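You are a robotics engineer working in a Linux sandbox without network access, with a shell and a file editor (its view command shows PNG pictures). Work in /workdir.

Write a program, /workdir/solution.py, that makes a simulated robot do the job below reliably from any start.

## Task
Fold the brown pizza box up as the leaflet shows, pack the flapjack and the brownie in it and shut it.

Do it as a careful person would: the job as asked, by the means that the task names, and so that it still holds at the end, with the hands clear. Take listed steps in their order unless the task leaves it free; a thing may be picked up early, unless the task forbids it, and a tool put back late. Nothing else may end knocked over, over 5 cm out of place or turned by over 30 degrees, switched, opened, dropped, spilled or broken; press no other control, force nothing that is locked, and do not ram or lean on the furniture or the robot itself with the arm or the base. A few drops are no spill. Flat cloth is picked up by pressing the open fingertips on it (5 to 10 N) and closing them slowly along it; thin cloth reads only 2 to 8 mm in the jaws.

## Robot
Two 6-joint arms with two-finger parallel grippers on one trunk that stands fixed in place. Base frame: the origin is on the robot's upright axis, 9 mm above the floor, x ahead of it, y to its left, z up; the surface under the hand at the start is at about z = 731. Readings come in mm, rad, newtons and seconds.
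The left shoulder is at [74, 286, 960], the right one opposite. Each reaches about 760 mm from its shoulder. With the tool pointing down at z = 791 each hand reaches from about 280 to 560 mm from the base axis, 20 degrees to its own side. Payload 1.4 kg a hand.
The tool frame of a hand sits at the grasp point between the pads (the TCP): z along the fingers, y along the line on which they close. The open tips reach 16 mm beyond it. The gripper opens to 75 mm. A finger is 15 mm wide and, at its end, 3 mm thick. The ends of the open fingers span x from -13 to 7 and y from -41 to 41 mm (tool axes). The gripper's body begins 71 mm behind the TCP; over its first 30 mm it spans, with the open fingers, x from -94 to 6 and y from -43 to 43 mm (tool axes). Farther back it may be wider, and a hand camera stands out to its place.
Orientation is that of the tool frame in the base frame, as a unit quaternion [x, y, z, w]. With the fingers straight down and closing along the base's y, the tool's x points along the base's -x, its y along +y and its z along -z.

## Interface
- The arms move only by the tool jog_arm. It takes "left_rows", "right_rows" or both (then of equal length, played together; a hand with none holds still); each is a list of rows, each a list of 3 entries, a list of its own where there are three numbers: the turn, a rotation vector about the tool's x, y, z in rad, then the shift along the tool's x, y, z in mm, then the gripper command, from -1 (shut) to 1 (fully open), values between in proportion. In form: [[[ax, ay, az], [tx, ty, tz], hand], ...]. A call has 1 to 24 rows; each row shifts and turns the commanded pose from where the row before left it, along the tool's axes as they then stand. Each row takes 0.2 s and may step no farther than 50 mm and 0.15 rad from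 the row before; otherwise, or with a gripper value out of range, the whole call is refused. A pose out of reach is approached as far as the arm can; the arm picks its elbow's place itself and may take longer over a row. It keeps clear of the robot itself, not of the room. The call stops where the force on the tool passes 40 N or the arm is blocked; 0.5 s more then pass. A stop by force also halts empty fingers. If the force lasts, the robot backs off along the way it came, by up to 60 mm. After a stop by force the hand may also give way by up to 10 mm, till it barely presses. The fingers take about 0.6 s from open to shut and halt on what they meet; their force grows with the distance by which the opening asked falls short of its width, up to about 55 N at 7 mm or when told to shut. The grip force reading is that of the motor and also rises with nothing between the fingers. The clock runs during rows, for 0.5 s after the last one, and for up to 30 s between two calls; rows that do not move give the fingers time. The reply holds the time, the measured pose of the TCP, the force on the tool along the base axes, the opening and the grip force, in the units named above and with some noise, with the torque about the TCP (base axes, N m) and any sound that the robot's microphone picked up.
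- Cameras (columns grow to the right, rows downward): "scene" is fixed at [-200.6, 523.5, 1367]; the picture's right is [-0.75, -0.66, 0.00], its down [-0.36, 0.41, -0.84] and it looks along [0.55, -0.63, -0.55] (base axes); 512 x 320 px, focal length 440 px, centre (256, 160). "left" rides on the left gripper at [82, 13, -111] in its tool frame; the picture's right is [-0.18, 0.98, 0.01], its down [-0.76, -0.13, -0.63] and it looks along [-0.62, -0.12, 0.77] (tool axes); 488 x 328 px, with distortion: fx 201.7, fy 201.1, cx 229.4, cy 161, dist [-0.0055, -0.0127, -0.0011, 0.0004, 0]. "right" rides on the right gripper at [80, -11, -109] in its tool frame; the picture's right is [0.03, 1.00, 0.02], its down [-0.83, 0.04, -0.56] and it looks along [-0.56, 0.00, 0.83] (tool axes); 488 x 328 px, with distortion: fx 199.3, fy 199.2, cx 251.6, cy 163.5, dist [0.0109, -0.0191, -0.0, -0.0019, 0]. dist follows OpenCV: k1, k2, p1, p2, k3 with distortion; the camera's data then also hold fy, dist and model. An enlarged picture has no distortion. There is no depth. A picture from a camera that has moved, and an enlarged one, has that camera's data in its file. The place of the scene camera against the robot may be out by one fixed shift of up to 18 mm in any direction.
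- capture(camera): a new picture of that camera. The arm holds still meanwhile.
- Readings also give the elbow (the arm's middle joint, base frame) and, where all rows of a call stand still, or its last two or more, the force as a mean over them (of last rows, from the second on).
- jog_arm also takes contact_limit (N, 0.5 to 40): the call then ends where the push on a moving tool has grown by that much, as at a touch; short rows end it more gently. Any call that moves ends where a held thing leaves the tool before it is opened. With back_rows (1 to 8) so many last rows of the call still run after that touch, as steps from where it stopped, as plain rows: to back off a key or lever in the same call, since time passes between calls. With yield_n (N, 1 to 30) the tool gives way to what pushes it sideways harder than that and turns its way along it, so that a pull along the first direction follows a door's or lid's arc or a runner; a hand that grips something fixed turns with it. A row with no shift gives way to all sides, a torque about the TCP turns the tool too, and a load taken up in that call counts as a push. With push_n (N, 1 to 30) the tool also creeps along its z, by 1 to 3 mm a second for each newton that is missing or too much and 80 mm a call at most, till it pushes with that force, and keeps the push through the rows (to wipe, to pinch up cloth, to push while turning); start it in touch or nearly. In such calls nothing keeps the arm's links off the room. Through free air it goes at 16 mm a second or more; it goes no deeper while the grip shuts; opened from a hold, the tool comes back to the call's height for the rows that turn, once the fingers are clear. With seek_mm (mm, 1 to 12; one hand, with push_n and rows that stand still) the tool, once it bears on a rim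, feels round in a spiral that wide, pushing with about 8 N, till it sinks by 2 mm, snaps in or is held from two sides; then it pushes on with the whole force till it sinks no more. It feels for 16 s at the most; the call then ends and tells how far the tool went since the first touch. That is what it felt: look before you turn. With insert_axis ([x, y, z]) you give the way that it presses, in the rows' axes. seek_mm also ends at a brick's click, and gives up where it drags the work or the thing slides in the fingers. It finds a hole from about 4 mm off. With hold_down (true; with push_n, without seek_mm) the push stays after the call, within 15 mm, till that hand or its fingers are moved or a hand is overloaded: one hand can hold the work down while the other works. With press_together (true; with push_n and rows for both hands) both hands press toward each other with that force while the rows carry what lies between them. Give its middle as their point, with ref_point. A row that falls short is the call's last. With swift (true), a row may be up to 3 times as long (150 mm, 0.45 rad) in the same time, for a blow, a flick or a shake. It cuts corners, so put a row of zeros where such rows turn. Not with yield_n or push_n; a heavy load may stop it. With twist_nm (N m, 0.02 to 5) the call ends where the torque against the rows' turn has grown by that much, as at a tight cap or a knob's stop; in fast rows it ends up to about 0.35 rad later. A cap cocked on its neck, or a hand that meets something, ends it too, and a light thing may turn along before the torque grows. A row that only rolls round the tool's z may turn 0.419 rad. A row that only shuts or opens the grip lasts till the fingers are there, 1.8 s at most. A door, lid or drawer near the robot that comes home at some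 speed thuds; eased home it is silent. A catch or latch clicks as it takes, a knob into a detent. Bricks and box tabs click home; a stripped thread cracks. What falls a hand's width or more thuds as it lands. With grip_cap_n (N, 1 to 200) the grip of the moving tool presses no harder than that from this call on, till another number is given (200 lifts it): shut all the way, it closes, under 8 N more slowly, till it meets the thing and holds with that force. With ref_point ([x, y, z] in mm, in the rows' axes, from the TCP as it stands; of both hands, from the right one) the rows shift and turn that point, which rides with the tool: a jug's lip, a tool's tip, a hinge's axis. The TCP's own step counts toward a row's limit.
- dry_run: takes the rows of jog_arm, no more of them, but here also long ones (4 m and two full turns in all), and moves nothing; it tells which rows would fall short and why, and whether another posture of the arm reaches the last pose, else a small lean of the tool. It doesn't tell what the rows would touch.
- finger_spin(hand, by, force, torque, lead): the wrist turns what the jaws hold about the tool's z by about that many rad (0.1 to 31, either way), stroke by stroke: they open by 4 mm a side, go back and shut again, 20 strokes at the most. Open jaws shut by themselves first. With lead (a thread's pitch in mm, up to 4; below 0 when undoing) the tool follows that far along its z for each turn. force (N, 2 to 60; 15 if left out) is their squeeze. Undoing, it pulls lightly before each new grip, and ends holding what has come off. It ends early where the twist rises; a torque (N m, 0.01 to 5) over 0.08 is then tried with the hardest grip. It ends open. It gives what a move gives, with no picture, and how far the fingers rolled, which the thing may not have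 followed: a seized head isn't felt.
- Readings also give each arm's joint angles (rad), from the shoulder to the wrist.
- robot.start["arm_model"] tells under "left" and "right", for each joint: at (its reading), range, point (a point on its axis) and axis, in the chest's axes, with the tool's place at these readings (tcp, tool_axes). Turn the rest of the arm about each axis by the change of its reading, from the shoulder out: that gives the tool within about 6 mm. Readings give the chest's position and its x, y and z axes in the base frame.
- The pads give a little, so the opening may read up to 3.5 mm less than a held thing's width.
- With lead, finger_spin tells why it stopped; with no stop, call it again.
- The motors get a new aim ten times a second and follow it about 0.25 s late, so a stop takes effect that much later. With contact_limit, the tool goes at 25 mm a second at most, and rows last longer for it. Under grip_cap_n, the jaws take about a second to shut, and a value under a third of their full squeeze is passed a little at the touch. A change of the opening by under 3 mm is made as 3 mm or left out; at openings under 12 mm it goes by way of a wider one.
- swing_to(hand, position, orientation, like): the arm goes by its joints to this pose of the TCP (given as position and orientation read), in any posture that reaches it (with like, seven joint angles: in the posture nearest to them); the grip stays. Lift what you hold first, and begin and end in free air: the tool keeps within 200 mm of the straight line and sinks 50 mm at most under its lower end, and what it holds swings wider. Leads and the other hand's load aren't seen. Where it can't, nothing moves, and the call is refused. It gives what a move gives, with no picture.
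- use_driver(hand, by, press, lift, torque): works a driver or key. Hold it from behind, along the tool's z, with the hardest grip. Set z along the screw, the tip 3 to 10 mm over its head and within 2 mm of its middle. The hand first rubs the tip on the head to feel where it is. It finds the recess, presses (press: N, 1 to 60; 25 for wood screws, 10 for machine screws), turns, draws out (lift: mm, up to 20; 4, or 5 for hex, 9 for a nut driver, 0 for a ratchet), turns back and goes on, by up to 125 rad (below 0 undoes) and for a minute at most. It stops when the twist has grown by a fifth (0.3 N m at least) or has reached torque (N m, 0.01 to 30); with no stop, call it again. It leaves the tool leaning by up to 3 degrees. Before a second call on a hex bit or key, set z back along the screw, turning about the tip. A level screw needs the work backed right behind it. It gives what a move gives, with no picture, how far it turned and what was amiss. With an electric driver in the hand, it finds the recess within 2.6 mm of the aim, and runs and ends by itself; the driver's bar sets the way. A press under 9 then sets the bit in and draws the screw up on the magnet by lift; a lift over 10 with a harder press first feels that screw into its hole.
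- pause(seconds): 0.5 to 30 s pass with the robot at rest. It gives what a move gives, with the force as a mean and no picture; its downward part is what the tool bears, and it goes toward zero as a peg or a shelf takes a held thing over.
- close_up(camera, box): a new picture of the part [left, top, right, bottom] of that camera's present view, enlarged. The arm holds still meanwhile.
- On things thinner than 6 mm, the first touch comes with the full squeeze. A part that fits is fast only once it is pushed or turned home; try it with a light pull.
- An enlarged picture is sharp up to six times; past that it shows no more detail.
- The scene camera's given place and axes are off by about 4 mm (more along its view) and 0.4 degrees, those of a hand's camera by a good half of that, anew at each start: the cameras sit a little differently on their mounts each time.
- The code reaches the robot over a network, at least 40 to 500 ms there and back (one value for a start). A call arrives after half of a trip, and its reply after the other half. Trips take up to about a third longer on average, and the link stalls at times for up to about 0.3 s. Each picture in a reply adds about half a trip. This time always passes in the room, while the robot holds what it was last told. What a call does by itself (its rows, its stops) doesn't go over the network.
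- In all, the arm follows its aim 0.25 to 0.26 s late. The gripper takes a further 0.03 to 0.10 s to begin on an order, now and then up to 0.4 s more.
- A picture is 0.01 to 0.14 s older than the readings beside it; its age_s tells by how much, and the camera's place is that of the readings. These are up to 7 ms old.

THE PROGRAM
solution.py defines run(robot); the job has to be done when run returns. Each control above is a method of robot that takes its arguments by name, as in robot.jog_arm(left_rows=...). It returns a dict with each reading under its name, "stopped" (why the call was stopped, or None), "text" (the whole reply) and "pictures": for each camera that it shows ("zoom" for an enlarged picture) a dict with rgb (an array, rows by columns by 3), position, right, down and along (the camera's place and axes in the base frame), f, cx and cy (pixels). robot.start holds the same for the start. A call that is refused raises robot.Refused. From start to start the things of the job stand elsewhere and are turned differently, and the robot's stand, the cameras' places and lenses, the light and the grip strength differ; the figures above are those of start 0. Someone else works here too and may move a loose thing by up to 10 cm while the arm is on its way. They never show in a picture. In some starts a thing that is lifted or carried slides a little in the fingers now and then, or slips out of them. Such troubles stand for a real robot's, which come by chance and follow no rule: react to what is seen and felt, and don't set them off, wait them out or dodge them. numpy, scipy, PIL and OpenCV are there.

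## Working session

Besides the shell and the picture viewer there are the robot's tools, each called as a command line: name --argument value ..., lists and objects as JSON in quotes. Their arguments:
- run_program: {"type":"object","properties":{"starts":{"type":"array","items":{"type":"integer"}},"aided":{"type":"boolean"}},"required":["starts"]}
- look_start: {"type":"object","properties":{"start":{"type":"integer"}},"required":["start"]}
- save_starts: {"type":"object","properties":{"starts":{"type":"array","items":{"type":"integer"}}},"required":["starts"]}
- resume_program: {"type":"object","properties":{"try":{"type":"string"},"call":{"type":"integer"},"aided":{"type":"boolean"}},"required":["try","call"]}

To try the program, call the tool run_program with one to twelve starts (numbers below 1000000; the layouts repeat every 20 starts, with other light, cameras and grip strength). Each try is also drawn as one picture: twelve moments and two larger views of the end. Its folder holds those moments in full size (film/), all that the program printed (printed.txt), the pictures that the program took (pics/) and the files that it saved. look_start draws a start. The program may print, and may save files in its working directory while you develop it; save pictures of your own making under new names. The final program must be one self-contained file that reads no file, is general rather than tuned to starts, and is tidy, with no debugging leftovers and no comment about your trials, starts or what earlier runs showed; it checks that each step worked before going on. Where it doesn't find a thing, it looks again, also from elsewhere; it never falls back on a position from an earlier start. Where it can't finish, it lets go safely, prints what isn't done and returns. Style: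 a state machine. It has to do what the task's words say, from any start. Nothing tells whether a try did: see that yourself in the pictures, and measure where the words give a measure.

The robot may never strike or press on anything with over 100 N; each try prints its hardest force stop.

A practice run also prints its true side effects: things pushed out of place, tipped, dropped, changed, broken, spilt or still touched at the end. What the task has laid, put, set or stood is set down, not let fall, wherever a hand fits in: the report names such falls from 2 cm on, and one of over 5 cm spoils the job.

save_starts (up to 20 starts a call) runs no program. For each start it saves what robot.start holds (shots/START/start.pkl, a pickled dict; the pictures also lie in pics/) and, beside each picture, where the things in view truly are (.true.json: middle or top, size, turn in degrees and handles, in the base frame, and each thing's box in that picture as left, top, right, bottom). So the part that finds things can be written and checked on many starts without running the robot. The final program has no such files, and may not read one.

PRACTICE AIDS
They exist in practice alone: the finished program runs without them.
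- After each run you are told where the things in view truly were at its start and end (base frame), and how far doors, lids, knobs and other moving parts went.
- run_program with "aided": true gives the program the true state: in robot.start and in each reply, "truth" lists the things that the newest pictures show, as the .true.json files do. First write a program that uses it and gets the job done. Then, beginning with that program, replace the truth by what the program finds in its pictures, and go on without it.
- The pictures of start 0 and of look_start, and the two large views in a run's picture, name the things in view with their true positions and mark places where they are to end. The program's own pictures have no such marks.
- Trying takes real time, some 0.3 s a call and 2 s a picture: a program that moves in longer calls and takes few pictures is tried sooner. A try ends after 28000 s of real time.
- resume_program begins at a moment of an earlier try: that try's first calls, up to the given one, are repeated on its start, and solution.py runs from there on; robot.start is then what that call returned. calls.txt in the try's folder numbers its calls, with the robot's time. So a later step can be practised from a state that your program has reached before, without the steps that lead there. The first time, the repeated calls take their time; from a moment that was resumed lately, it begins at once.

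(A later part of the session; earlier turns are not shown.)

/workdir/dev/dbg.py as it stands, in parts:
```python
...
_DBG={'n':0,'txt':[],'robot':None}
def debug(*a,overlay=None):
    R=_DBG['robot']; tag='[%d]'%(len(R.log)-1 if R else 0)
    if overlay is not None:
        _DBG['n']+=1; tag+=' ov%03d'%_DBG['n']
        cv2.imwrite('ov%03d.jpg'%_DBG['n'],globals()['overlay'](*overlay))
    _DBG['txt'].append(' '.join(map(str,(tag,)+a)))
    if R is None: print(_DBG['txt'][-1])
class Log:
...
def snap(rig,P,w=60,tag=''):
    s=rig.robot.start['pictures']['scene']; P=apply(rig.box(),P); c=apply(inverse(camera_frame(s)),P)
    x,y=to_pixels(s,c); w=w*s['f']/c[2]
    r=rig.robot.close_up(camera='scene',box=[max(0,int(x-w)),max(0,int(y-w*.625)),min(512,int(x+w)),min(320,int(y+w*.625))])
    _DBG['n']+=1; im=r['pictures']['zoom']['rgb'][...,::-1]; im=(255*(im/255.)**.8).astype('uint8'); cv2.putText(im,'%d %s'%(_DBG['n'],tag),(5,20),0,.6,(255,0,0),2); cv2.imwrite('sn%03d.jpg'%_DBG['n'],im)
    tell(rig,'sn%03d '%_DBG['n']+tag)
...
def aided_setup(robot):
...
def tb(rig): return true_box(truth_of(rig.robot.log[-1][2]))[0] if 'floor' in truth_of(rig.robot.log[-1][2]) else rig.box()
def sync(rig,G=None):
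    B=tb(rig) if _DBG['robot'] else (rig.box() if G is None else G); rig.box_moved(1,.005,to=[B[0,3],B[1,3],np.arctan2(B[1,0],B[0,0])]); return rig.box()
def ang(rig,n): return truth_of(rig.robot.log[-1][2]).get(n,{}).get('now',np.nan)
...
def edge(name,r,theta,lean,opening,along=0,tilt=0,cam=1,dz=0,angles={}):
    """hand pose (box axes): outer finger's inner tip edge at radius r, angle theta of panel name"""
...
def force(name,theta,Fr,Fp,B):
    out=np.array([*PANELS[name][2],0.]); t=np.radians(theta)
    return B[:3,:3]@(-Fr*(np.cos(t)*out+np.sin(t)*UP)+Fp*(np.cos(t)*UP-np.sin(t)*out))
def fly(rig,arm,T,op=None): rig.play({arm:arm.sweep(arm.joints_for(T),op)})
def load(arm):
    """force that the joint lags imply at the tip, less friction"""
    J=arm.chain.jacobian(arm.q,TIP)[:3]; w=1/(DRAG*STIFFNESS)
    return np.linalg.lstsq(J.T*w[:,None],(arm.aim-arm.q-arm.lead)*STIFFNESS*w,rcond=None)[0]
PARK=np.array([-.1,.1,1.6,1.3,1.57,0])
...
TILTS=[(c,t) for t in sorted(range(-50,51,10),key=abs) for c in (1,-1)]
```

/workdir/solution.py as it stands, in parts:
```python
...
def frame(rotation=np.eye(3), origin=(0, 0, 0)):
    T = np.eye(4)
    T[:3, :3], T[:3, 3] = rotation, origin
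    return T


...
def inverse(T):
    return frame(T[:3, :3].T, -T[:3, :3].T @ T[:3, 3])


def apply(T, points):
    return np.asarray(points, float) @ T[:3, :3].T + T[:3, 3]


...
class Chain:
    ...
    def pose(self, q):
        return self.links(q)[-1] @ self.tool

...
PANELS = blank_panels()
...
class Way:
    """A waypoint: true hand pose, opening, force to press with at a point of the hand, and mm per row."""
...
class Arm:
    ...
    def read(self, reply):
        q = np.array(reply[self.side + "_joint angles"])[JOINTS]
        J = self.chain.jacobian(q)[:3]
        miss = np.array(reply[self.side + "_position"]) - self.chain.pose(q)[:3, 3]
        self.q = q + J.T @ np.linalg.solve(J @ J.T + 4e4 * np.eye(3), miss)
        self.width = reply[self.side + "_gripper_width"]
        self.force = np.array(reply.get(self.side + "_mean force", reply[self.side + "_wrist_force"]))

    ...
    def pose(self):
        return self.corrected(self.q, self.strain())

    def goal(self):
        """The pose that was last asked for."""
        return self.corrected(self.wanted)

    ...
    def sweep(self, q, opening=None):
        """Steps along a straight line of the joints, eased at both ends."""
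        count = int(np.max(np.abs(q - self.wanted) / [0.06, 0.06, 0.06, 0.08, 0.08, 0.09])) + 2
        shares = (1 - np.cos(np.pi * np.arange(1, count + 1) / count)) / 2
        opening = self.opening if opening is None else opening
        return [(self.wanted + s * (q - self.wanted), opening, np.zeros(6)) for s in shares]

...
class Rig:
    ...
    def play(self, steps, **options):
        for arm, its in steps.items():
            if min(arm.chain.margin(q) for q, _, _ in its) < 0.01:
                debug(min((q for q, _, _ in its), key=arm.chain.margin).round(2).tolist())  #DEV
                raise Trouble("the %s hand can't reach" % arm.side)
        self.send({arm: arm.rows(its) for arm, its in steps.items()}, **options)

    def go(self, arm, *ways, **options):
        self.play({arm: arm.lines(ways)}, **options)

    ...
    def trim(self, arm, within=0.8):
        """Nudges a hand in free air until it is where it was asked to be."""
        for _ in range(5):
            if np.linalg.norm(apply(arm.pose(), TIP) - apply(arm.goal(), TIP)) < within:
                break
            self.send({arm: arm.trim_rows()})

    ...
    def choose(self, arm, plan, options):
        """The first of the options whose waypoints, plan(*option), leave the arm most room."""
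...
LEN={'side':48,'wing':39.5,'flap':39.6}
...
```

```bash
cd /workdir/dev && cat dbg.py e6.py ../mock.py ../build.py
```

```text
from truth import *  #DEV
from viz import *  #DEV
from rig import *  #DEV
import pickle, os
np.set_printoptions(precision=1, suppress=True, linewidth=200)
_DBG={'n':0,'txt':[],'robot':None}
def debug(*a,overlay=None):
    R=_DBG['robot']; tag='[%d]'%(len(R.log)-1 if R else 0)
    if overlay is not None:
        _DBG['n']+=1; tag+=' ov%03d'%_DBG['n']
        cv2.imwrite('ov%03d.jpg'%_DBG['n'],globals()['overlay'](*overlay))
    _DBG['txt'].append(' '.join(map(str,(tag,)+a)))
    if R is None: print(_DBG['txt'][-1])
class Log:
    def __init__(s,robot): s.r=robot; s.start=robot.start; s.Refused=robot.Refused; s.log=[('start',{},robot.start)]
    def __getattr__(s,n):
        if n.startswith('__'): raise AttributeError(n)
        def f(**k):
            r=getattr(s.r,n)(**k); s.log.append((n,k,{**r,'pictures':{c:dict(p) for c,p in r.get('pictures',{}).items()}})); return r
        return f
def run(robot):
    robot=_DBG['robot']=Log(robot)
    try: main(robot)
    finally:
        pickle.dump(robot.log,open('log.pkl','wb')); open('debug.txt','w').write('\n'.join(_DBG['txt'])+'\n')
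def snap(rig,P,w=60,tag=''):
    s=rig.robot.start['pictures']['scene']; P=apply(rig.box(),P); c=apply(inverse(camera_frame(s)),P)
    x,y=to_pixels(s,c); w=w*s['f']/c[2]
    r=rig.robot.close_up(camera='scene',box=[max(0,int(x-w)),max(0,int(y-w*.625)),min(512,int(x+w)),min(320,int(y+w*.625))])
    _DBG['n']+=1; im=r['pictures']['zoom']['rgb'][...,::-1]; im=(255*(im/255.)**.8).astype('uint8'); cv2.putText(im,'%d %s'%(_DBG['n'],tag),(5,20),0,.6,(255,0,0),2); cv2.imwrite('sn%03d.jpg'%_DBG['n'],im)
    tell(rig,'sn%03d '%_DBG['n']+tag)
def tell(rig,tag='',arm=None):
    t=truth_of(rig.robot.log[-1][2]); o=[]
    if 'floor' in t:
        B,ang=true_box(t); B0=_DBG.setdefault('B0',B); d=inverse(B0)@B
        o=['box',d[:3,3],round(np.degrees(np.arctan2(d[1,0],d[0,0])),1),'tilt',t['floor'].get('tilt'),{k:round(v) for k,v in ang.items() if abs(v)>=1}]
    if arm is not None:
        I=inverse(rig.box()); o+=['tip',apply(I@arm.pose(),TIP),'err',apply(I@arm.pose(),TIP)-apply(I@arm.goal(),TIP),'F',I[:3,:3]@arm.force,'lag',((arm.aim-arm.q)*1000).round(0),'w',arm.width]
    debug(tag,*o)
def hand(point,z,x,at=TIP):
    z=unit(z); y=unit(np.cross(z,x)); R=np.c_[np.cross(y,z),y,z]
    return frame(R,np.array(point,float)-R@np.array(at,float))
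def aided_setup(robot):
    rig=Rig(robot); B,_=true_box(truth_of(robot.start)); _DBG['B0']=B; rig.table=B[2,3]
    rig.box_moved(3,.01,to=[B[0,3],B[1,3],np.arctan2(B[1,0],B[0,0])])
    L,R=rig.arms; park=np.array([-.1,.1,1.6,1.3,1.57,0])
    def view(arm,p,z,x):
        rig.play({arm:arm.sweep(arm.joints_for(rig.box()@hand(p,z,x)))},rest=2)
    rig.play({L:L.sweep(park)})
    for arm,V in ((R,[((0,-40,150),(0,0,-1),(-1,-.8,0)),((0,0,170),(0,0,-1),(-1,-.3,0)),((20,30,80),(-.1,-.2,-1),(-.2,-1,0)),((20,-150,90),(0,.2,-1),(-.3,1,0)),((90,-40,70),(.2,0,-1),(-1,0,0)),((-20,0,70),(.2,-.2,-1),(0,-1,0))]),
                  (L,[((0,100,120),(.1,-.3,-1),(-.8,1,0)),((0,60,150),(.1,-.4,-1),(-.4,1,0)),((20,80,80),(0,-.4,-1),(-1,.2,0)),((-50,60,80),(.2,-.2,-1),(1,1,0)),((0,40,50),(.15,-.4,-1),(-.3,1,0))])):
        pics=[]
        for i,v in enumerate(V):
            view(arm,*v)
            if i<2: pics.append(rig.zoom(arm,APEXES,22))
            if i==1: rig.find_fingertips(arm,pics)
            if i: rig.look(arm)
        if arm is R: rig.play({R:R.sweep(park)})
    return rig
def tb(rig): return true_box(truth_of(rig.robot.log[-1][2]))[0] if 'floor' in truth_of(rig.robot.log[-1][2]) else rig.box()
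def sync(rig,G=None):
    B=tb(rig) if _DBG['robot'] else (rig.box() if G is None else G); rig.box_moved(1,.005,to=[B[0,3],B[1,3],np.arctan2(B[1,0],B[0,0])]); return rig.box()
def ang(rig,n): return truth_of(rig.robot.log[-1][2]).get(n,{}).get('now',np.nan)
def lowest(Rm,opening,s=None):
    C=np.array([[x,k*(opening/2+t),16] for x in(-5,5) for t in (0.3,2.3) for k in ((-1,1) if s is None else (s,))])
    return C,(C@Rm.T)
UP=np.array([0,0,1.])
def edge(name,r,theta,lean,opening,along=0,tilt=0,cam=1,dz=0,angles={}):
    """hand pose (box axes): outer finger's inner tip edge at radius r, angle theta of panel name"""
    parent,p,d,_=PANELS[name]; out=np.array([*d,0.]); side=np.cross(UP,out); t,l=np.radians([theta,lean])
    P=np.array([*p,1.5])+along*side+r*(np.cos(t)*out+np.sin(t)*UP)+dz*UP
    z=-(np.cos(l)*UP+np.sin(l)*out); y=cam*(np.cos(l)*out-np.sin(l)*UP)
    Rm=np.c_[np.cross(y,z),y,z]@turn([0,np.radians(tilt)*cam,0])
    at=np.array([0,cam*opening/2,16.])
    if tilt: at[0]=5*np.sign(tilt*cam)*-1
    return panel_frames(angles)[parent]@frame(Rm,P-Rm@at)
def force(name,theta,Fr,Fp,B):
    out=np.array([*PANELS[name][2],0.]); t=np.radians(theta)
    return B[:3,:3]@(-Fr*(np.cos(t)*out+np.sin(t)*UP)+Fp*(np.cos(t)*UP-np.sin(t)*out))
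def fly(rig,arm,T,op=None): rig.play({arm:arm.sweep(arm.joints_for(T),op)})
def load(arm):
    """force that the joint lags imply at the tip, less friction"""
    J=arm.chain.jacobian(arm.q,TIP)[:3]; w=1/(DRAG*STIFFNESS)
    return np.linalg.lstsq(J.T*w[:,None],(arm.aim-arm.q-arm.lead)*STIFFNESS*w,rcond=None)[0]
PARK=np.array([-.1,.1,1.6,1.3,1.57,0])
def ease(arm,T,op=50):
    q=arm.joints_for(T); return min(.2,arm.chain.margin(q),.1+trunk_gap(arm_spheres(arm,q,op))/200)
def hold(rig,arm,u,v,F=18,op=60,tilt0=0):
    B=rig.box()
    def H(z,az,tilt,cam):
        d=np.array([np.cos(az),np.sin(az),0]); t=np.radians(tilt)
        return B@hand((u,v,z),-np.cos(t)*UP-np.sin(t)*d,-cam*d,at=(-4*cam*(tilt>0),0,16))
    o=rig.choose(arm,lambda *o:[Way(H(3,*o),op,(0,0,-F)),Way(H(60,*o),op)],[(np.radians(a*(1 if arm.side=='left' else -1)),t,c) for t in range(tilt0,61,10) for a in (90,110,70,130,150) for c in (1,-1)])
    fly(rig,arm,H(60,*o),op); rig.go(arm,Way(H(4,*o),step=8),Way(H(3,*o),push=(0,0,-F))); tell(rig,'hold',arm)
def away(rig,arm):
    rig.go(arm,Way(arm.goal()),Way(frame(origin=(0,0,70))@arm.goal())); rig.play({arm:arm.sweep(PARK)})
TILTS=[(c,t) for t in sorted(range(-50,51,10),key=abs) for c in (1,-1)]
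LEN={'side':48,'wing':39.5,'flap':39.6}
def probe(rig,robot):
    rng=np.random.default_rng(0); D=[]
    for A in rig.arms:
        k=0
        while k<(45 if A.side=='right' else 25):
            Rm=turn([rng.uniform(-.9,.9),0,0])@turn([0,rng.uniform(-.6,.6),0])@turn([0,0,rng.uniform(-3.14,3.14)])@np.diag([-1.,1,-1])
            p=np.array([350,rng.uniform(-480,-80) if A.side=='right' else rng.uniform(-150,250),rng.uniform(690,800)])
            Ts=[frame(Rm,p-[10*i,0,0]) for i in range(23)]; qs=[A.chain.solve(T) for T in Ts]; g=[trunk_gap(arm_spheres(A,q,75)) for q in qs[::2]]
            if g[0]<45 or min(g)>-15 or min(A.chain.margin(q) for q,x in zip(qs[::2],g) if x>-15)<.05: continue
            T0=A.chain.pose(A.aim); d=inverse(T0)@Ts[0]
            rows=[[turn_vector(d[:3,:3]).tolist(),d[:3,3].tolist(),1]]+[[[0,0,0],(Rm.T@[-10.,0,0]).tolist(),1]]*22
            try: D.append((A.side,Ts,robot.r.dry_run(**{A.side+'_rows':rows})['text']))
            except robot.Refused as e: debug(e)
            k+=1
    pickle.dump(D,open('dry.pkl','wb'))
def main(robot):
    rig=aided_setup(robot); L,R=rig.arms; A=R; rig.play({L:L.sweep(PARK)})
    lag=lambda:((A.aim-A.q)*1000).round()
    for n,N,G,al in (('side+',26,22,0),('wing+',20,19,0),('flap',17,15,0)):
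      try:
        B=sync(rig); Lr=LEN[n[:4]]; out=np.array([*PANELS[n][2],0.]); C=np.array([*PANELS[n][1],1.5])
        def K(t,w,cam,tilt):
            c,s=np.cos(np.radians(t)),np.sin(np.radians(t))
            return B@edge(n,Lr,t-1.5*57.3/Lr,-np.degrees(np.arcsin((Lr*s-1.5*c-1.5)/w)),w,al,tilt,cam)
        cam,tilt=rig.choose(A,lambda c,ti:[Way(K(0,75,c,ti),75),Way(K(50,52,c,ti),52),Way(B@edge(n,Lr-15,140,-50,3,al,ti,c),3)],TILTS)
        E=lambda r,t,dz=0,l=5,o=75:B@edge(n,r,t,l,o,al,tilt,cam,dz)
        fa=lambda w:np.array([0,-cam*w/2,16.])
        def rep(t):
            T=inverse(tb(rig))@A.pose(); a,b=[apply(T,[0,k*cam*A.width/2,16])-C for k in (-1,1)]
            debug(n,t,ang(rig,n),'A',np.array([a@out,a[2]]),'B',np.array([np.hypot(b@out,b[2]),np.degrees(np.arctan2(b[2],b@out))]),A.width,robot.log[-1][2].get('right_gripper_force'),lag(),(inverse(B)@tb(rig))[:3,3].round())
        fly(rig,A,E(Lr+5,0,dz=90),75); rig.look(A,skip=[k for k in CREASES if 'side' in k or 'ear' in k or 'wing' in k]); B=rig.box()
        rig.go(A,Way(E(Lr+5,0,dz=4),step=10)); rig.trim(A)
        rig.go(A,Way(E(Lr+4,0,-1.5,3),step=3),Way(E(Lr+4,0,-1.5,2.3),push=(0,0,-N),at=fa(56),step=8))
        P=lambda t:force(n,0,5*(t<25),-N*(1 if t<35 else .7),B)
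        rig.go(A,Way(K(0,70,cam,tilt),Lr,push=P(0),at=fa(56),step=100),rest=5,grip_cap_n=G); rep('shut')
        for t in (7,12,16,20,25,30,40,50):
            w=A.width-t/15; rig.go(A,Way(K(t,w,cam,tilt),push=P(t),at=fa(w),step=4),grip_cap_n=G if t<35 else 9); rep(t)
        rig.go(A,Way(E(Lr+8,30,0,-20,62),62,step=100),rest=3); rep('open'); t0=ang(rig,n)
        if t0>10:
          t0=np.radians(t0); l0=5; w0=Lr
          rig.go(A,Way(E(Lr+5,0,2,l0,w0),w0,step=5)); rep('astride')
          h=Lr*np.sin(t0)-3
          for w in (30,20,12,6,0):
            t=np.degrees(np.arctan2(h,w))-l0; T=E(Lr,t,0,l0,w)@frame(origin=(0,0,h))
            rig.go(A,Way(T,w,step=5),grip_cap_n=12); rep('w%d'%w)
          for t in (110,140): rig.go(A,*[Way(E(Lr-h,x,0,90-x,3),step=5) for x in (t-20,t-10,t)]); rep(t)
          snap(rig,C,120)
          rig.go(A,Way(E(Lr-h,140,0,-50,25),25,step=5),Way(E(Lr-h,145,0,0,35),35,step=5),grip_cap_n=200); rep('upright')
          rig.go(A,Way(E(Lr-h,160,0,0,35),step=4),Way(E(Lr-h,172,0,0,35),step=4)); rep('down')
          rig.go(A,Way(A.goal(),push=(0,0,-8))); rep('press'); snap(rig,C,120)
          rig.go(A,*[Way(E(Lr-h,x,0,0,60),60,step=5) for x in (150,120,90,70)]); rep('back')
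        rig.go(A,Way(frame(origin=(0,0,50))@A.goal(),75)); rep('free')
      except Trouble as e: debug('!',n,str(e)[-400:-150])
    snap(rig,(0,-150,0),250)
import sys,pickle,json,runpy,traceback,numpy as np
G=runpy.run_path('solution.py'); g=G['main'].__globals__
class Mock:
    class Refused(Exception): pass
    def __init__(s,i):
        s.start=pickle.load(open(f'shots/{i}/start.pkl','rb')); t={}
        for c in ('scene','right','left'): t.update({x['name']:x for x in json.load(open(f'shots/{i}/pics/000_{c}.true.json'))['things']})
        s.start['truth']=list(t.values()); s.log=[('start',{},s.start)]
    def pause(s,**k): pass
N=[0]
def send(self,rows,rest=1,**o):
    N[0]+=max(map(len,rows.values()))+rest
    S=[g['arm_spheres'](a,a.wanted,a.opening) for a in self.arms]; d=(g['sphere_gap'](*S),min(map(g['trunk_gap'],S)))
    d+=(min(a.chain.margin(a.aim) for a in self.arms),)
    if d[0]<12 or d[1]<24 or d[2]<.12: print('close: hands %.0f trunk %.0f margin %.2f'%d,[f.line[:40] for f in traceback.extract_stack() if f.name=='main'])
    for a in self.arms: a.q=a.wanted.copy(); a.width=a.opening
R=g['Rig']; R.send=send; R.look=lambda *a,**k:1; R.zoom=lambda *a,**k:0; R.find_fingertips=lambda *a:True; R.reset=R.trim=lambda *a,**k:0
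g['load']=g['snap']=g['tell']=lambda *a,**k:0
D=g['debug']; g['debug']=lambda *a,**k:D(*a) if isinstance(a[0],list) or str(a[0]).startswith('!') else 0
g['ang']=lambda *a:40
for i in sys.argv[1:]:
    N[0]=0
    try: g['main'](Mock(int(i))); print(i,'ok',N[0]*.2,'s')
    except g['Trouble'] as e: print(i,e,[f.line[:150] for f in traceback.extract_tb(e.__traceback__)[1:3]])
import sys,re
parts=['kin','box','clear','see','arm','rig','truth','viz','dbg']+sys.argv[1:]
out=[]
for p in parts:
    out+=[l for l in open(f'dev/{p}.py') if not re.match(r'from (%s) import'%'|'.join(parts),l)]+['\n\n']
open('solution.py','w').write(''.join(out))
import py_compile; py_compile.compile('solution.py',doraise=True)
```

View /workdir/start0/pics/000_scene.png

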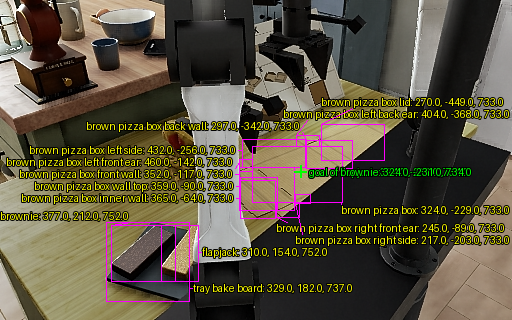

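```bash
cd /workdir && head -3 runs/018_start9/calls.txt && tail -2 runs/018_start9/calls.txt && tail -2 runs/018_start9/debug.txt | cut -c1-200 && cat dev/truth.py && grep 'side+' runs/018_start9/debug.txt | cut -c1-170 | head -12
python3 - <<'E'
import json,numpy as np,sys
sys.path.insert(0,'dev')
from truth import *
for i in range(20):
    t={}
    for c in ('scene','right','left'): t.update({x['name']:x for x in json.load(open(f'shots/{i}/pics/000_{c}.true.json'))['things']})
    print(i,[(k[:14],[round(a) for a in (v.get('middle') or v.get('top'))[:2]]) for k,v in t.items() if 'pizza' not in k and 'goal' not in k and k not in('flapjack','brownie')]) if i in (0,1,5,13,16,18,19) else 0
E
```

```text
1 2.7 s jog_arm
2 5.8 s jog_arm
3 6.2 s close_up
88 191.6 s jog_arm
89 191.9 s close_up
[88] flap free 8.8 A [-37.4  47. ] B [79.9 65.6] 75.0 0.1 [ -2. -28. -13.  16. -15.  -2.] [ -0. -15.   1.]
[89] sn013  box [ 25.1 -16.2   0.5] 1.0 tilt 0 {'flap': 9, 'wing+': 10, 'side+': 5}
from box import *  #DEV
from scipy.optimize import least_squares
TN={'brown pizza box':'floor','front wall':'front','wall top':'top','inner wall':'inner','back wall':'back','lid':'lid','lid flap':'flap'}
for a,b in (('left','+'),('right','-')):
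    TN.update({a+' side':'side'+b,a+' front ear':'front ear'+b,a+' back ear':'back ear'+b,a+' lid wing':'wing'+b})
def truth_of(r):
    t=r.get('truth')
    if t is None: return {}
    t=t['things'] if isinstance(t,dict) else t
    return {TN.get(x['name'].replace('brown pizza box ',''),x['name']):x for x in t}
def true_box(t):
    b=t['floor']; ang={n:x['now'] for n,x in t.items() if 'now' in x}
    F=panel_frames(ang)
    piv={'wing+':(WING_U,-226.3),'wing-':(-WING_U,-226.3)}
    ok=[n for n in ang if PANELS[n][0]=='floor' or (PANELS[n][0] in ang and (PANELS[PANELS[n][0]][0] in ang or PANELS[PANELS[n][0]][0]=='floor'))]
    A=np.array([[0,0,1.5]]+[apply(F[n],[*piv.get(n,PANELS[n][1]),1.5]) for n in ok]);B=np.array([b['centre']]+[t[n]['pivot'] for n in ok])
    y0=np.radians(b['yaw']-180)
    f=lambda x:np.r_[(apply(frame(turn([0,0,x[3]]),x[:3]),A)-B).ravel(),(x[3]-y0)*50]
    x=least_squares(f,[*b['centre'],y0]).x
    return frame(turn([0,0,x[3]]),x[:3]),ang
[39] side+ shut 0.0 A [-26.8  -1. ] B [45.5 -4.9] 72.2 19.9 [  9. 113.  70. -56. -99.  18.] [ 1. -0.  1.]
[40] side+ 7 6.3 A [-28.7  -1.3] B [43.3  0.8] 72.0 18.7 [ 20. 110.  73. -31. -75.  38.] [ 0. -1.  1.]
[41] side+ 12 10.9 A [-29.   -1.3] B [42.6  5.6] 71.6 19.9 [ 23. 107.  83.  -5. -81.  46.] [ 0. -1.  1.]
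[42] side+ 16 14.9 A [-29.5  -1.4] B [41.8  9.9] 71.2 18.1 [ 23. 107.  86.  17. -90.  53.] [ 0. -1.  0.]
[43] side+ 20 19.1 A [-30.2  -1.2] B [41.  14.8] 70.8 18.5 [  22.  108.   89.   38. -102.   58.] [ 0. -1.  1.]
[44] side+ 25 4.7 A [-24.4  -0.1] B [33.6 23.5] 56.8 0.1 [  4. 105.  52. -17. -79.  34.] [-0. -0.  1.]
[45] side+ 30 4.7 A [-26.5  -1.7] B [23.2 35.5] 47.8 0.0 [  1. 110.  69.   6. -95.  39.] [ 0. -0.  1.]
[46] side+ 40 4.7 A [-24.3  -0.7] B [30.1 60. ] 47.6 0.1 [ -16.  116.   46.   33. -112.   14.] [ 0. -0.  1.]
[47] side+ 50 4.7 A [-26.6  -4.4] B [30.8 81.2] 47.0 0.0 [ -26.  122.   33.  128. -171.   55.] [ 8. -2.  1.]
[48] side+ open 4.7 A [-26.3   6.3] B [43.4 40.8] 63.2 0.0 [ -5.  25. -24.  22. -16. -13.] [16. -0.  1.]
[49] side+ free 4.7 A [-31.1  51.7] B [86.6 63.3] 74.6 0.1 [ -6. -23. -15.  20. -12. -13.] [16. -0.  1.]
[89] sn013  box [ 25.1 -16.2   0.5] 1.0 tilt 0 {'flap': 9, 'wing+': 10, 'side+': 5}Traceback (most recent call last):
  File "<stdin>", line 7, in <module>
TypeError: 'NoneType' object is not subscriptable
```

```bash
cd /workdir && python3 - <<'E'
s=open('dev/dbg.py').read()
s=s.replace("""def run(robot):
    robot=_DBG['robot']=Log(robot)
""","""import zlib, base64, io
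CK=None
def _strip(o):
    if isinstance(o,dict): return {k:(np.zeros_like(v) if k=='rgb' else _strip(v)) for k,v in o.items()}
    return o
class _P(pickle.Pickler):
    def persistent_id(s,o):
        if isinstance(o,Log): return 'robot'
        if isinstance(o,type) and globals().get(o.__name__) is o and o.__module__==Log.__module__: return o.__name__
class _U(pickle.Unpickler):
    def persistent_load(s,p): return _DBG['robot'] if p=='robot' else globals()[p]
def save(state,name):
    R=_DBG['robot']
    if R is None: return
    f=io.BytesIO(); n=_DBG.get('base',0)+len(R.log)-1; _P(f).dump((state,_strip(R.start),n,_DBG.get('B0')))
    open(name+'.ck','wb').write(base64.b64encode(zlib.compress(f.getvalue()))); debug('checkpoint',name,'call',n)
def restore():
    R=_DBG['robot']
    if CK is None: return None
    state,start,_DBG['base'],_DBG['B0']=_U(io.BytesIO(zlib.decompress(base64.b64decode(CK)))).load()
    if R: R.start=start
    return state
def run(robot):
    robot=_DBG['robot']=Log(robot)
""")
s=s.replace("tag='[%d]'%(len(R.log)-1 if R else 0)","tag='[%d]'%(_DBG.get('base',0)+len(R.log)-1 if R else 0)")
s+='''
def roll(name,a,lam,w,along=0,tilt=0,cam=1,dz=0):
    """hand pose (box axes): inner finger's inner tip edge on the parent, a inside the crease, hand leaning inward by lam"""
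    T=edge(name,-a,0,-lam,w,along,tilt,cam,1.5+dz)
    return T@frame(origin=(0,cam*w,0))
'''
open('dev/dbg.py','w').write(s)
open('build.py','w').write('''import sys,re
args=[a for a in sys.argv[1:] if not a.endswith('.ck')]
parts=['kin','box','clear','see','arm','rig','truth','viz','dbg']+args
out=[]
for p in parts:
    out+=[l for l in open(f'dev/{p}.py') if not re.match(r'from (%s) import'%'|'.join(parts),l)]+['\\n\\n']
for a in sys.argv[1:]:
    if a.endswith('.ck'): out+=['CK=%r\\n'%open(a).read()]
open('solution.py','w').write(''.join(out))
import py_compile; py_compile.compile('solution.py',doraise=True)
''')
open('dev/e7.py','w').write('''LEN={'side':48,'wing':39.5,'flap':39.6}
def main(robot):
    rig=restore()
    if rig is None:
        rig=aided_setup(robot); rig.play({rig.left:rig.left.sweep(PARK)}); save(rig,'cal')
    L,R=rig.arms; A=R
    lag=lambda:((A.aim-A.q)*1000).round()
    for n,N,G,al in (('side+',24,20,0),('wing+',20,18,0),('flap',17,15,0)):
      try:
        B=sync(rig); Lr=LEN[n[:4]]; out=np.array([*PANELS[n][2],0.]); C=np.array([*PANELS[n][1],1.5]); a=71-Lr
        cam,tilt=rig.choose(A,lambda c,ti:[Way(B@roll(n,a,l,w,al,ti,c),w) for a,l,w in ((a,-3,75),(a,32,50),(Lr+5,30,40))],TILTS)
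        def W(lam,w,N=0,F=0,o=None,step=4,dz=0): return Way(B@roll(n,a,lam,w,al,tilt,cam,dz),w if o is None else o,force(n,0,F,-N,B),step,np.array([0,-cam*w/2,16.]))
        def rep(t):
            T=inverse(tb(rig))@A.pose(); a,b=[apply(T,[0,k*cam*A.width/2,16])-C for k in (-1,1)]
            debug(n,t,ang(rig,n),'A',np.array([a@out,a[2]]),'B',np.array([np.hypot(b@out,b[2]),np.degrees(np.arctan2(b[2],b@out))]),A.width,robot.log[-1][2].get('right_gripper_force'),(inverse(B)@tb(rig))[:3,3].round())
        def bite(t,b):
            c,s=np.cos(np.radians(t)),np.sin(np.radians(t)); x,y=a+Lr*c+1.5*s,Lr*s-1.5*c-1.5; d=np.hypot(x,y)
            return np.degrees(np.arctan2(y,x)-np.arcsin(b/d)),np.sqrt(d*d-b*b)
        def tip(t,r):
            c,s=np.cos(np.radians(t)),np.sin(np.radians(t)); x,y=a+r*c+1.5*s,r*s-1.5*c-1.5
            return np.degrees(np.arctan2(y,x)),np.hypot(x,y)
        fly(rig,A,W(0,75,dz=90).pose,75)
        rig.go(A,W(-4,75,dz=6,step=10)); rig.trim(A)
        rig.go(A,W(-3,75,step=3),W(-3,75,N,step=8))
        for top in (18,60):
            rig.go(A,W(-2.5,71,N,5,Lr,100),rest=5,grip_cap_n=G); rep('shut')
            t0=ang(rig,n) if _DBG['robot'] else top/12; b=Lr*np.sin(np.radians(t0))
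            for t in [x for x in (10,18,25,35,45,60) if x<=top]:
                k=1 if t<30 else .7
                rig.go(A,W(*bite(t,b),N*k,5*k,Lr-8*(t>30)),**({'grip_cap_n':12} if t==45 else {})); rep(t)
            rig.go(A,W(bite(top,b)[0]*.7,75,N*.6,step=15),W(-3,75,N*.8,step=8)); rep('open')
        t0=ang(rig,n)
        if t0>20:
            b=Lr*np.sin(np.radians(t0))-2
            for t in (t0,50,70): rig.go(A,W(*bite(t,b),12),grip_cap_n=10); rep('s3 %d'%t)
            for w in (40,32,25,19): rig.go(A,W(27,w,12)); rep('s3 w%d'%w)
            rig.go(A,W(15,60,8,step=8),W(0,75,step=8),W(0,75,dz=8)); rep('open')
            a=Lr+4; rig.go(A,W(10,75,dz=8),W(15,75),W(15,75,12)); rep('replant'); r=Lr-17
            for t in (80,110,135,150,160,170,180): rig.go(A,W(*tip(t,r),10),grip_cap_n=14); rep('s4 %d'%t)
            snap(rig,C,120)
            for F in (10,20): rig.go(A,Way(A.goal(),push=(0,0,-F),at=np.array([0,cam*11,16]))); rep('press')
            rig.go(A,*[W(*tip(t,r),8) for t in (160,135,110,80)],W(15,75,6),W(15,75)); rep('back')
        else: rig.go(A,W(0,75))
        rig.go(A,Way(frame(origin=(0,0,60))@A.goal(),75,step=10)); rep('free')
      except Trouble as e: debug('!',n,str(e)[-400:-150])
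    snap(rig,(0,-150,0),250)
''')
E
python3 build.py e7 && python3 mock.py 9
```

```text
close: hands 354 trunk 177 margin 0.03 ['rig=aided_setup(robot); rig.play({rig.le']
[0] ! choose right [-1, 0] 0.0 [ -49.2 -107.1 -321.3   -0.7]
[0] ! choose right [1, 0] 0.0 [ -41.2  -70.6 -573.2   -0.7]
[0] ! choose right [-1, 0] 0.0 [ -77.3  -57.8 -546.5   -0.7]
9 ok 183.0 s
```

run_program --starts '[9]' --aided true

```text
start 9: the program ran to its end; ended at 209 s after 94 calls; force stops 0; side effects: none; picture: runs/019_start9/film.png
truly, at the start (base frame, mm): brown pizza box middle [367.0, -165.0, 742.0], turned 173.0 degrees; flapjack middle [423.0, 169.0, 761.0], turned 75.0 degrees; brown pizza box inside top [367.0, -167.0, 744.0], turned 173.0 degrees; brownie middle [338.0, 215.0, 761.0], turned -106.0 degrees; brown pizza box right side middle [257.0, -151.0, 742.0], turned to 0.0 degrees (shut 90.0, open 0.0); brown pizza box right front ear middle [272.0, -35.0, 742.0], turned to -0.0 degrees (shut 90.0, open 0.0); brown pizza box front wall middle [382.0, -50.0, 742.0], turned to -0.0 degrees (shut 90.0, open 0.0); brown pizza box right back ear middle [243.0, -265.0, 742.0], turned to 0.0 degrees (shut 90.0, open 0.0); brown pizza box back wall middle [353.0, -280.0, 742.0], turned to -0.0 degrees (shut 90.0, open 0.0); brown pizza box wall top middle [385.0, -23.0, 742.0], turned to -0.0 degrees (shut 90.0, open 0.0); brown pizza box inner wall middle [388.0, 4.0, 742.0], turned to 0.0 degrees (shut 90.0, open 0.0); brown pizza box left side middle [477.0, -179.0, 742.0], turned to 0.0 degrees (shut 90.0, open 0.0); brown pizza box left front ear middle [492.0, -62.0, 742.0], turned to -0.0 degrees (shut 90.0, open 0.0); brown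 pizza box left back ear middle [462.0, -293.0, 742.0], turned to 0.0 degrees (shut 90.0, open 0.0); brown pizza box right lid wing middle [239.0, -380.0, 742.0], turned to 0.0 degrees (shut 90.0, open 0.0); brown pizza box lid middle [339.0, -389.0, 742.0], turned to 0.0 degrees (shut 90.0, open 0.0)
truly, at the end (base frame, mm): brown pizza box middle [345.0, -161.0, 743.0], turned 174.0 degrees; brown pizza box inside top [345.0, -162.0, 744.0], turned 174.0 degrees; brownie middle [338.0, 215.0, 761.0], turned -106.0 degrees; brown pizza box lid flap middle [308.0, -490.0, 746.0], turned to 10.0 degrees (shut 90.0, open 0.0); brown pizza box lid middle [320.0, -385.0, 742.0], turned to 0.0 degrees (shut 90.0, open 0.0); brown pizza box right lid wing middle [219.0, -377.0, 743.0], turned to 0.1 degrees (shut 90.0, open 0.0); brown pizza box left lid wing middle [419.0, -400.0, 746.0], turned to 10.9 degrees (shut 90.0, open 0.0); brown pizza box back wall middle [332.0, -276.0, 743.0], turned to -0.0 degrees (shut 90.0, open 0.0); brown pizza box right back ear middle [222.0, -263.0, 743.0], turned to 0.0 degrees (shut 90.0, open 0.0); brown pizza box left back ear middle [442.0, -287.0, 745.0], turned to 0.0 degrees (shut 90.0, open 0.0); tray bake board middle [384.0, 174.0, 746.0], turned -115.0 degrees; brown pizza box right side middle [235.0, -148.0, 743.0], turned to 0.1 degrees (shut 90.0, open 0.0); brown pizza box left side middle [455.0, -173.0, 745.0], turned to 6.8 degrees (shut 90.0, open 0.0); box leaflet middle [683.0, -459.0, 874.0], turned -87.0 degrees; brown pizza box inner wall middle [364.0, 8.0, 743.0], turned to -0.0 degrees (shut 90.0, open 0.0); brown pizza box wall top middle [361.0, -18.0, 743.0], turned to -0.0 degrees (shut 90.0, open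 0.0)
truly, parts that move: brown pizza box right side turns from 90 (shut) to 0 (open) degrees: 0 at the start, 0 to 0.1 on the way, 0.1 at the end; brown pizza box right front ear turns from 90 (shut) to 0 (open) degrees: -0 at the start, -0 to 0.1 on the way, 0 at the end; brown pizza box front wall turns from 90 (shut) to 0 (open) degrees: -0 at the start, -0 to 0.1 on the way, 0 at the end; brown pizza box right back ear turns from 90 (shut) to 0 (open) degrees: 0 at the start, 0 to 0.1 on the way, 0 at the end; brown pizza box back wall turns from 90 (shut) to 0 (open) degrees: -0 at the start, -0.1 to -0 on the way, -0 at the end; brown pizza box wall top turns from 90 (shut) to 0 (open) degrees: -0 at the start, -0 to -0 on the way, -0 at the end; brown pizza box inner wall turns from 90 (shut) to 0 (open) degrees: 0 at the start, 0 to 0 on the way, -0 at the end; brown pizza box left side turns from 90 (shut) to 0 (open) degrees: 0 at the start, 0 to 22 on the way, 6.8 at the end
```

```bash
cd /workdir && grep -v ' look \|choose\|lens' $(ls -d runs/*|tail -1)/debug.txt | tr -s ' '
```

```text
[29] checkpoint cal call 29
[38] side+ shut 0.4 A [-26. -1.2] B [44.1 -5.5] 70.0 20.3 [1. 0. 1.]
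[39] side+ 10 9.2 A [-26.6 -0.9] B [43. 4.1] 69.6 18.1 [1. 0. 0.]
[40] side+ 18 16.4 A [-27.6 -0.7] B [41.7 12.1] 69.0 20.4 [1. 0. 0.]
[41] side+ open 1.4 A [-21.4 -0.2] B [53.6 -3. ] 75.0 0.0 [0. 0. 1.]
[42] side+ shut 2.2 A [-24.2 -1.1] B [44.3 -4.8] 68.4 19.0 [1. 0. 1.]
[43] side+ 10 9.2 A [-25.1 -0.9] B [42.8 2.5] 68.0 17.0 [1. 0. 1.]
[44] side+ 18 16.5 A [-25.8 -1.1] B [41.9 10.2] 67.6 19.7 [1. 0. 1.]
[45] side+ 25 22.0 A [-20. -1.2] B [40.3 16.4] 60.0 9.0 [-2. 0. 1.]
[46] side+ 35 6.8 A [-2.7 0.6] B [36.9 21.4] 39.2 0.1 [-10. -0. 1.]
[47] side+ 45 6.8 A [-4.4 -0.2] B [35. 28.1] 39.0 0.0 [-13. -1. 1.]
[48] side+ 60 6.8 A [-5.1 -0.7] B [34.3 39. ] 38.8 0.1 [-18. -1. 0.]
[49] side+ open 6.8 A [0.4 0.1] B [75.3 -1.3] 75.0 0.0 [-19. -1. 1.]
[51] side+ free 6.8 A [-6.4 54.6] B [87. 38.] 75.0 0.1 [-19. -1. 1.]
[61] wing+ shut 0.7 A [-34.6 0.7] B [35.7 -3.4] 70.2 15.2 [ 1. -0. 0.]
[62] wing+ 10 9.4 A [-35.6 0.6] B [34.4 5.6] 69.8 15.1 [ 1. -0. 0.]
[63] wing+ 18 17.0 A [-36.2 0.5] B [33.5 14. ] 69.2 14.5 [ 1. -0. 0.]
[64] wing+ open 1.9 A [-30.4 1.4] B [43.9 -1.8] 74.4 0.1 [ 1. -0. 0.]
[65] wing+ shut 3.2 A [-32.9 0.5] B [35.7 -2.8] 68.6 14.8 [ 2. -0. 0.]
[66] wing+ 10 8.9 A [-33.9 0.7] B [34.5 3.3] 68.4 15.1 [ 2. -0. 0.]
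[67] wing+ 18 17.0 A [-35.3 0.6] B [33. 12.8] 67.8 14.8 [ 2. -0. 0.]
[68] wing+ 25 23.7 A [-35.7 0.5] B [32.5 20.5] 67.0 15.4 [ 2. -0. 0.]
[69] wing+ 35 24.6 A [-23.6 1.7] B [35.8 27.9] 57.2 0.7 [-1. 0. 0.]
[70] wing+ 45 10.9 A [-24.1 1. ] B [12. 65.4] 30.8 0.1 [-0. 0. 0.]
[71] wing+ 60 10.9 A [-26.2 -0. ] B [13.9 84.5] 30.8 0.1 [-2. 1. 0.]
[72] wing+ open 10.9 A [-19.7 1. ] B [55.3 -0.9] 75.0 0.0 [-3. 1. 0.]
[74] wing+ free 10.9 A [-25.7 58.6] B [76.1 49.7] 75.0 0.2 [-4. 1. 0.]
[80] flap shut 0.4 A [-31.5 1.6] B [36. -2.] 67.6 13.9 [-0. -1. 1.]
[81] flap 10 8.6 A [-32. 1.8] B [35.4 7. ] 67.2 12.6 [-0. -1. 1.]
[82] flap 18 16.4 A [-32.3 2. ] B [35.4 15.8] 66.8 9.4 [-0. -1. 1.]
[83] flap open 1.0 A [-30.9 1.4] B [43.8 -2. ] 74.8 0.6 [-0. 0. 1.]
[84] flap shut 1.7 A [-31.2 1.5] B [36.2 -1.7] 67.4 13.8 [ 0. -2. 1.]
[85] flap 10 9.1 A [-31.7 1.6] B [35.7 6.1] 67.2 11.8 [ 0. -2. 1.]
[86] flap 18 16.8 A [-32. 1.8] B [35.4 14.8] 66.6 9.1 [ 0. -2. 1.]
[87] flap 25 23.9 A [-32.1 2.1] B [35.5 22.9] 65.8 12.0 [ 0. -2. 1.]
[88] flap 35 10.0 A [-24.5 2.5] B [20.6 39.6] 41.8 0.0 [1. 2. 1.]
[89] flap 45 10.0 A [-24.3 2.3] B [13.9 66.3] 31.6 0.1 [1. 1. 1.]
[90] flap 60 10.0 A [-24.6 2.1] B [17.1 79.2] 31.4 0.0 [1. 1. 1.]
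[91] flap open 10.0 A [-22.9 1.5] B [51.9 -0.4] 74.8 0.1 [1. 2. 1.]
[93] flap free 10.0 A [-27. 57.9] B [75.8 50.8] 75.0 0.1 [1. 2. 1.]
[94] sn010 box [-22.6 1.5 0.5] 0.6 tilt 0 {'flap': 10, 'wing+': 11, 'side+': 7}
```

```bash
cd /workdir && python3 - <<'E'
s=open('dev/e7.py').read()
s=s.replace("(('side+',24,20,0),('wing+',20,18,0),('flap',17,15,0))","(('side+',25,14,0),('wing+',25,14,0),('flap',25,14,0))")
s=s.replace("for top in (18,60):","for top in (60,60):\n            if _DBG['robot'] and ang(rig,n)>20: break")
s=s.replace("""                k=1 if t<30 else .7
                rig.go(A,W(*bite(t,b),N*k,5*k,Lr-8*(t>30)),**({'grip_cap_n':12} if t==45 else {})); rep(t)""","""                rig.go(A,W(*bite(t,b),N,5,50)); rep(t)
                if A.width<bite(t,b)[1]-9: break""")
open('dev/e7.py','w').write(s)
E
python3 build.py e7 runs/019_start9/cal.ck && python3 mock.py 9
```

```text
[0] ! choose right [-1, 0] 0.0 [ -48.1 -106.  -317.7   -0.7]Traceback (most recent call last):
  File "/workdir/mock.py", line 23, in <module>
    try: g['main'](Mock(int(i))); print(i,'ok',N[0]*.2,'s')
         ~~~~~~~~~^^^^^^^^^^^^^^
  File "solution.py", line 937, in main
    rig.go(A,W(-2.5,71,N,5,Lr,100),rest=5,grip_cap_n=G); rep('shut')
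                                                         ~~~^^^^^^^^
  File "solution.py", line 924, in rep
    T=inverse(tb(rig))@A.pose(); a,b=[apply(T,[0,k*cam*A.width/2,16])-C for k in (-1,1)]
              ~~^^^^^
  File "solution.py", line 866, in tb
    def tb(rig): return true_box(truth_of(rig.robot.log[-1][2]))[0] if 'floor' in truth_of(rig.robot.log[-1][2]) else rig.box()
                                                                                           ^^^^^^^^^^^^^
AttributeError: 'NoneType' object has no attribute 'log'
```

resume_program --try "019_start9" --call 29 --aided true

```text
start 9: the program ran to its end; ended at 312 s after 116 calls; force stops 0; side effects: none; picture: runs/020_start9/film.png
truly, at the start (base frame, mm): brown pizza box middle [367.0, -165.0, 742.0], turned 173.0 degrees; flapjack middle [423.0, 169.0, 761.0], turned 75.0 degrees; brown pizza box inside top [367.0, -167.0, 744.0], turned 173.0 degrees; brownie middle [338.0, 215.0, 761.0], turned -106.0 degrees; brown pizza box right side middle [257.0, -151.0, 742.0], turned to 0.0 degrees (shut 90.0, open 0.0); brown pizza box right front ear middle [272.0, -35.0, 742.0], turned to -0.0 degrees (shut 90.0, open 0.0); brown pizza box front wall middle [382.0, -50.0, 742.0], turned to -0.0 degrees (shut 90.0, open 0.0); brown pizza box right back ear middle [243.0, -265.0, 742.0], turned to 0.0 degrees (shut 90.0, open 0.0); brown pizza box back wall middle [353.0, -280.0, 742.0], turned to -0.0 degrees (shut 90.0, open 0.0); brown pizza box wall top middle [385.0, -23.0, 742.0], turned to -0.0 degrees (shut 90.0, open 0.0); brown pizza box inner wall middle [388.0, 4.0, 742.0], turned to 0.0 degrees (shut 90.0, open 0.0); brown pizza box left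 side middle [477.0, -179.0, 742.0], turned to 0.0 degrees (shut 90.0, open 0.0); brown pizza box left front ear middle [492.0, -62.0, 742.0], turned to -0.0 degrees (shut 90.0, open 0.0); brown pizza box left back ear middle [462.0, -293.0, 742.0], turned to 0.0 degrees (shut 90.0, open 0.0); brown pizza box right lid wing middle [239.0, -380.0, 742.0], turned to 0.0 degrees (shut 90.0, open 0.0); brown pizza box lid middle [339.0, -389.0, 742.0], turned to 0.0 degrees (shut 90.0, open 0.0)
truly, at the end (base frame, mm): brown pizza box middle [338.0, -161.0, 743.0], turned 174.0 degrees; flapjack middle [423.0, 169.0, 761.0], turned 75.0 degrees; brown pizza box inside top [338.0, -163.0, 744.0], turned 174.0 degrees; brownie middle [338.0, 215.0, 761.0], turned -106.0 degrees; brown pizza box lid flap middle [307.0, -490.0, 751.0], turned to 25.9 degrees (shut 90.0, open 0.0); brown pizza box lid middle [316.0, -386.0, 742.0], turned to 0.0 degrees (shut 90.0, open 0.0); brown pizza box right lid wing middle [216.0, -380.0, 743.0], turned to 0.1 degrees (shut 90.0, open 0.0); brown pizza box left lid wing middle [415.0, -399.0, 749.0], turned to 20.3 degrees (shut 90.0, open 0.0); brown pizza box back wall middle [327.0, -276.0, 743.0], turned to -0.0 degrees (shut 90.0, open 0.0); brown pizza box right back ear middle [217.0, -265.0, 743.0], turned to 0.1 degrees (shut 90.0, open 0.0); brown pizza box left back ear middle [435.0, -286.0, 752.0], turned to 0.0 degrees (shut 90.0, open 0.0); tray bake board middle [384.0, 174.0, 746.0], turned -115.0 degrees; brown pizza box right side middle [228.0, -150.0, 743.0], turned to 0.0 degrees (shut 90.0, open 0.0); brown pizza box left side middle [446.0, -171.0, 752.0], turned to 23.7 degrees (shut 90.0, open 0.0); box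 leaflet middle [683.0, -459.0, 874.0], turned -87.0 degrees; brown pizza box inner wall middle [355.0, 8.0, 743.0], turned to 0.0 degrees (shut 90.0, open 0.0)
truly, parts that move: brown pizza box right side turns from 90 (shut) to 0 (open) degrees: 0 at the start, 0 to 0 on the way, 0 at the end; brown pizza box right front ear turns from 90 (shut) to 0 (open) degrees: -0 at the start, -0 to 0.1 on the way, 0.1 at the end; brown pizza box front wall turns from 90 (shut) to 0 (open) degrees: -0 at the start, -0 to 0.1 on the way, -0 at the end; brown pizza box right back ear turns from 90 (shut) to 0 (open) degrees: 0 at the start, 0 to 0.1 on the way, 0.1 at the end; brown pizza box back wall turns from 90 (shut) to 0 (open) degrees: -0 at the start, -0.1 to -0 on the way, -0 at the end; brown pizza box wall top turns from 90 (shut) to 0 (open) degrees: -0 at the start, -0 to -0 on the way, -0 at the end; brown pizza box inner wall turns from 90 (shut) to 0 (open) degrees: 0 at the start, 0 to 0 on the way, 0 at the end; brown pizza box left side turns from 90 (shut) to 0 (open) degrees: 0 at the start, 0 to 43.8 on the way, 23.7 at the end
```

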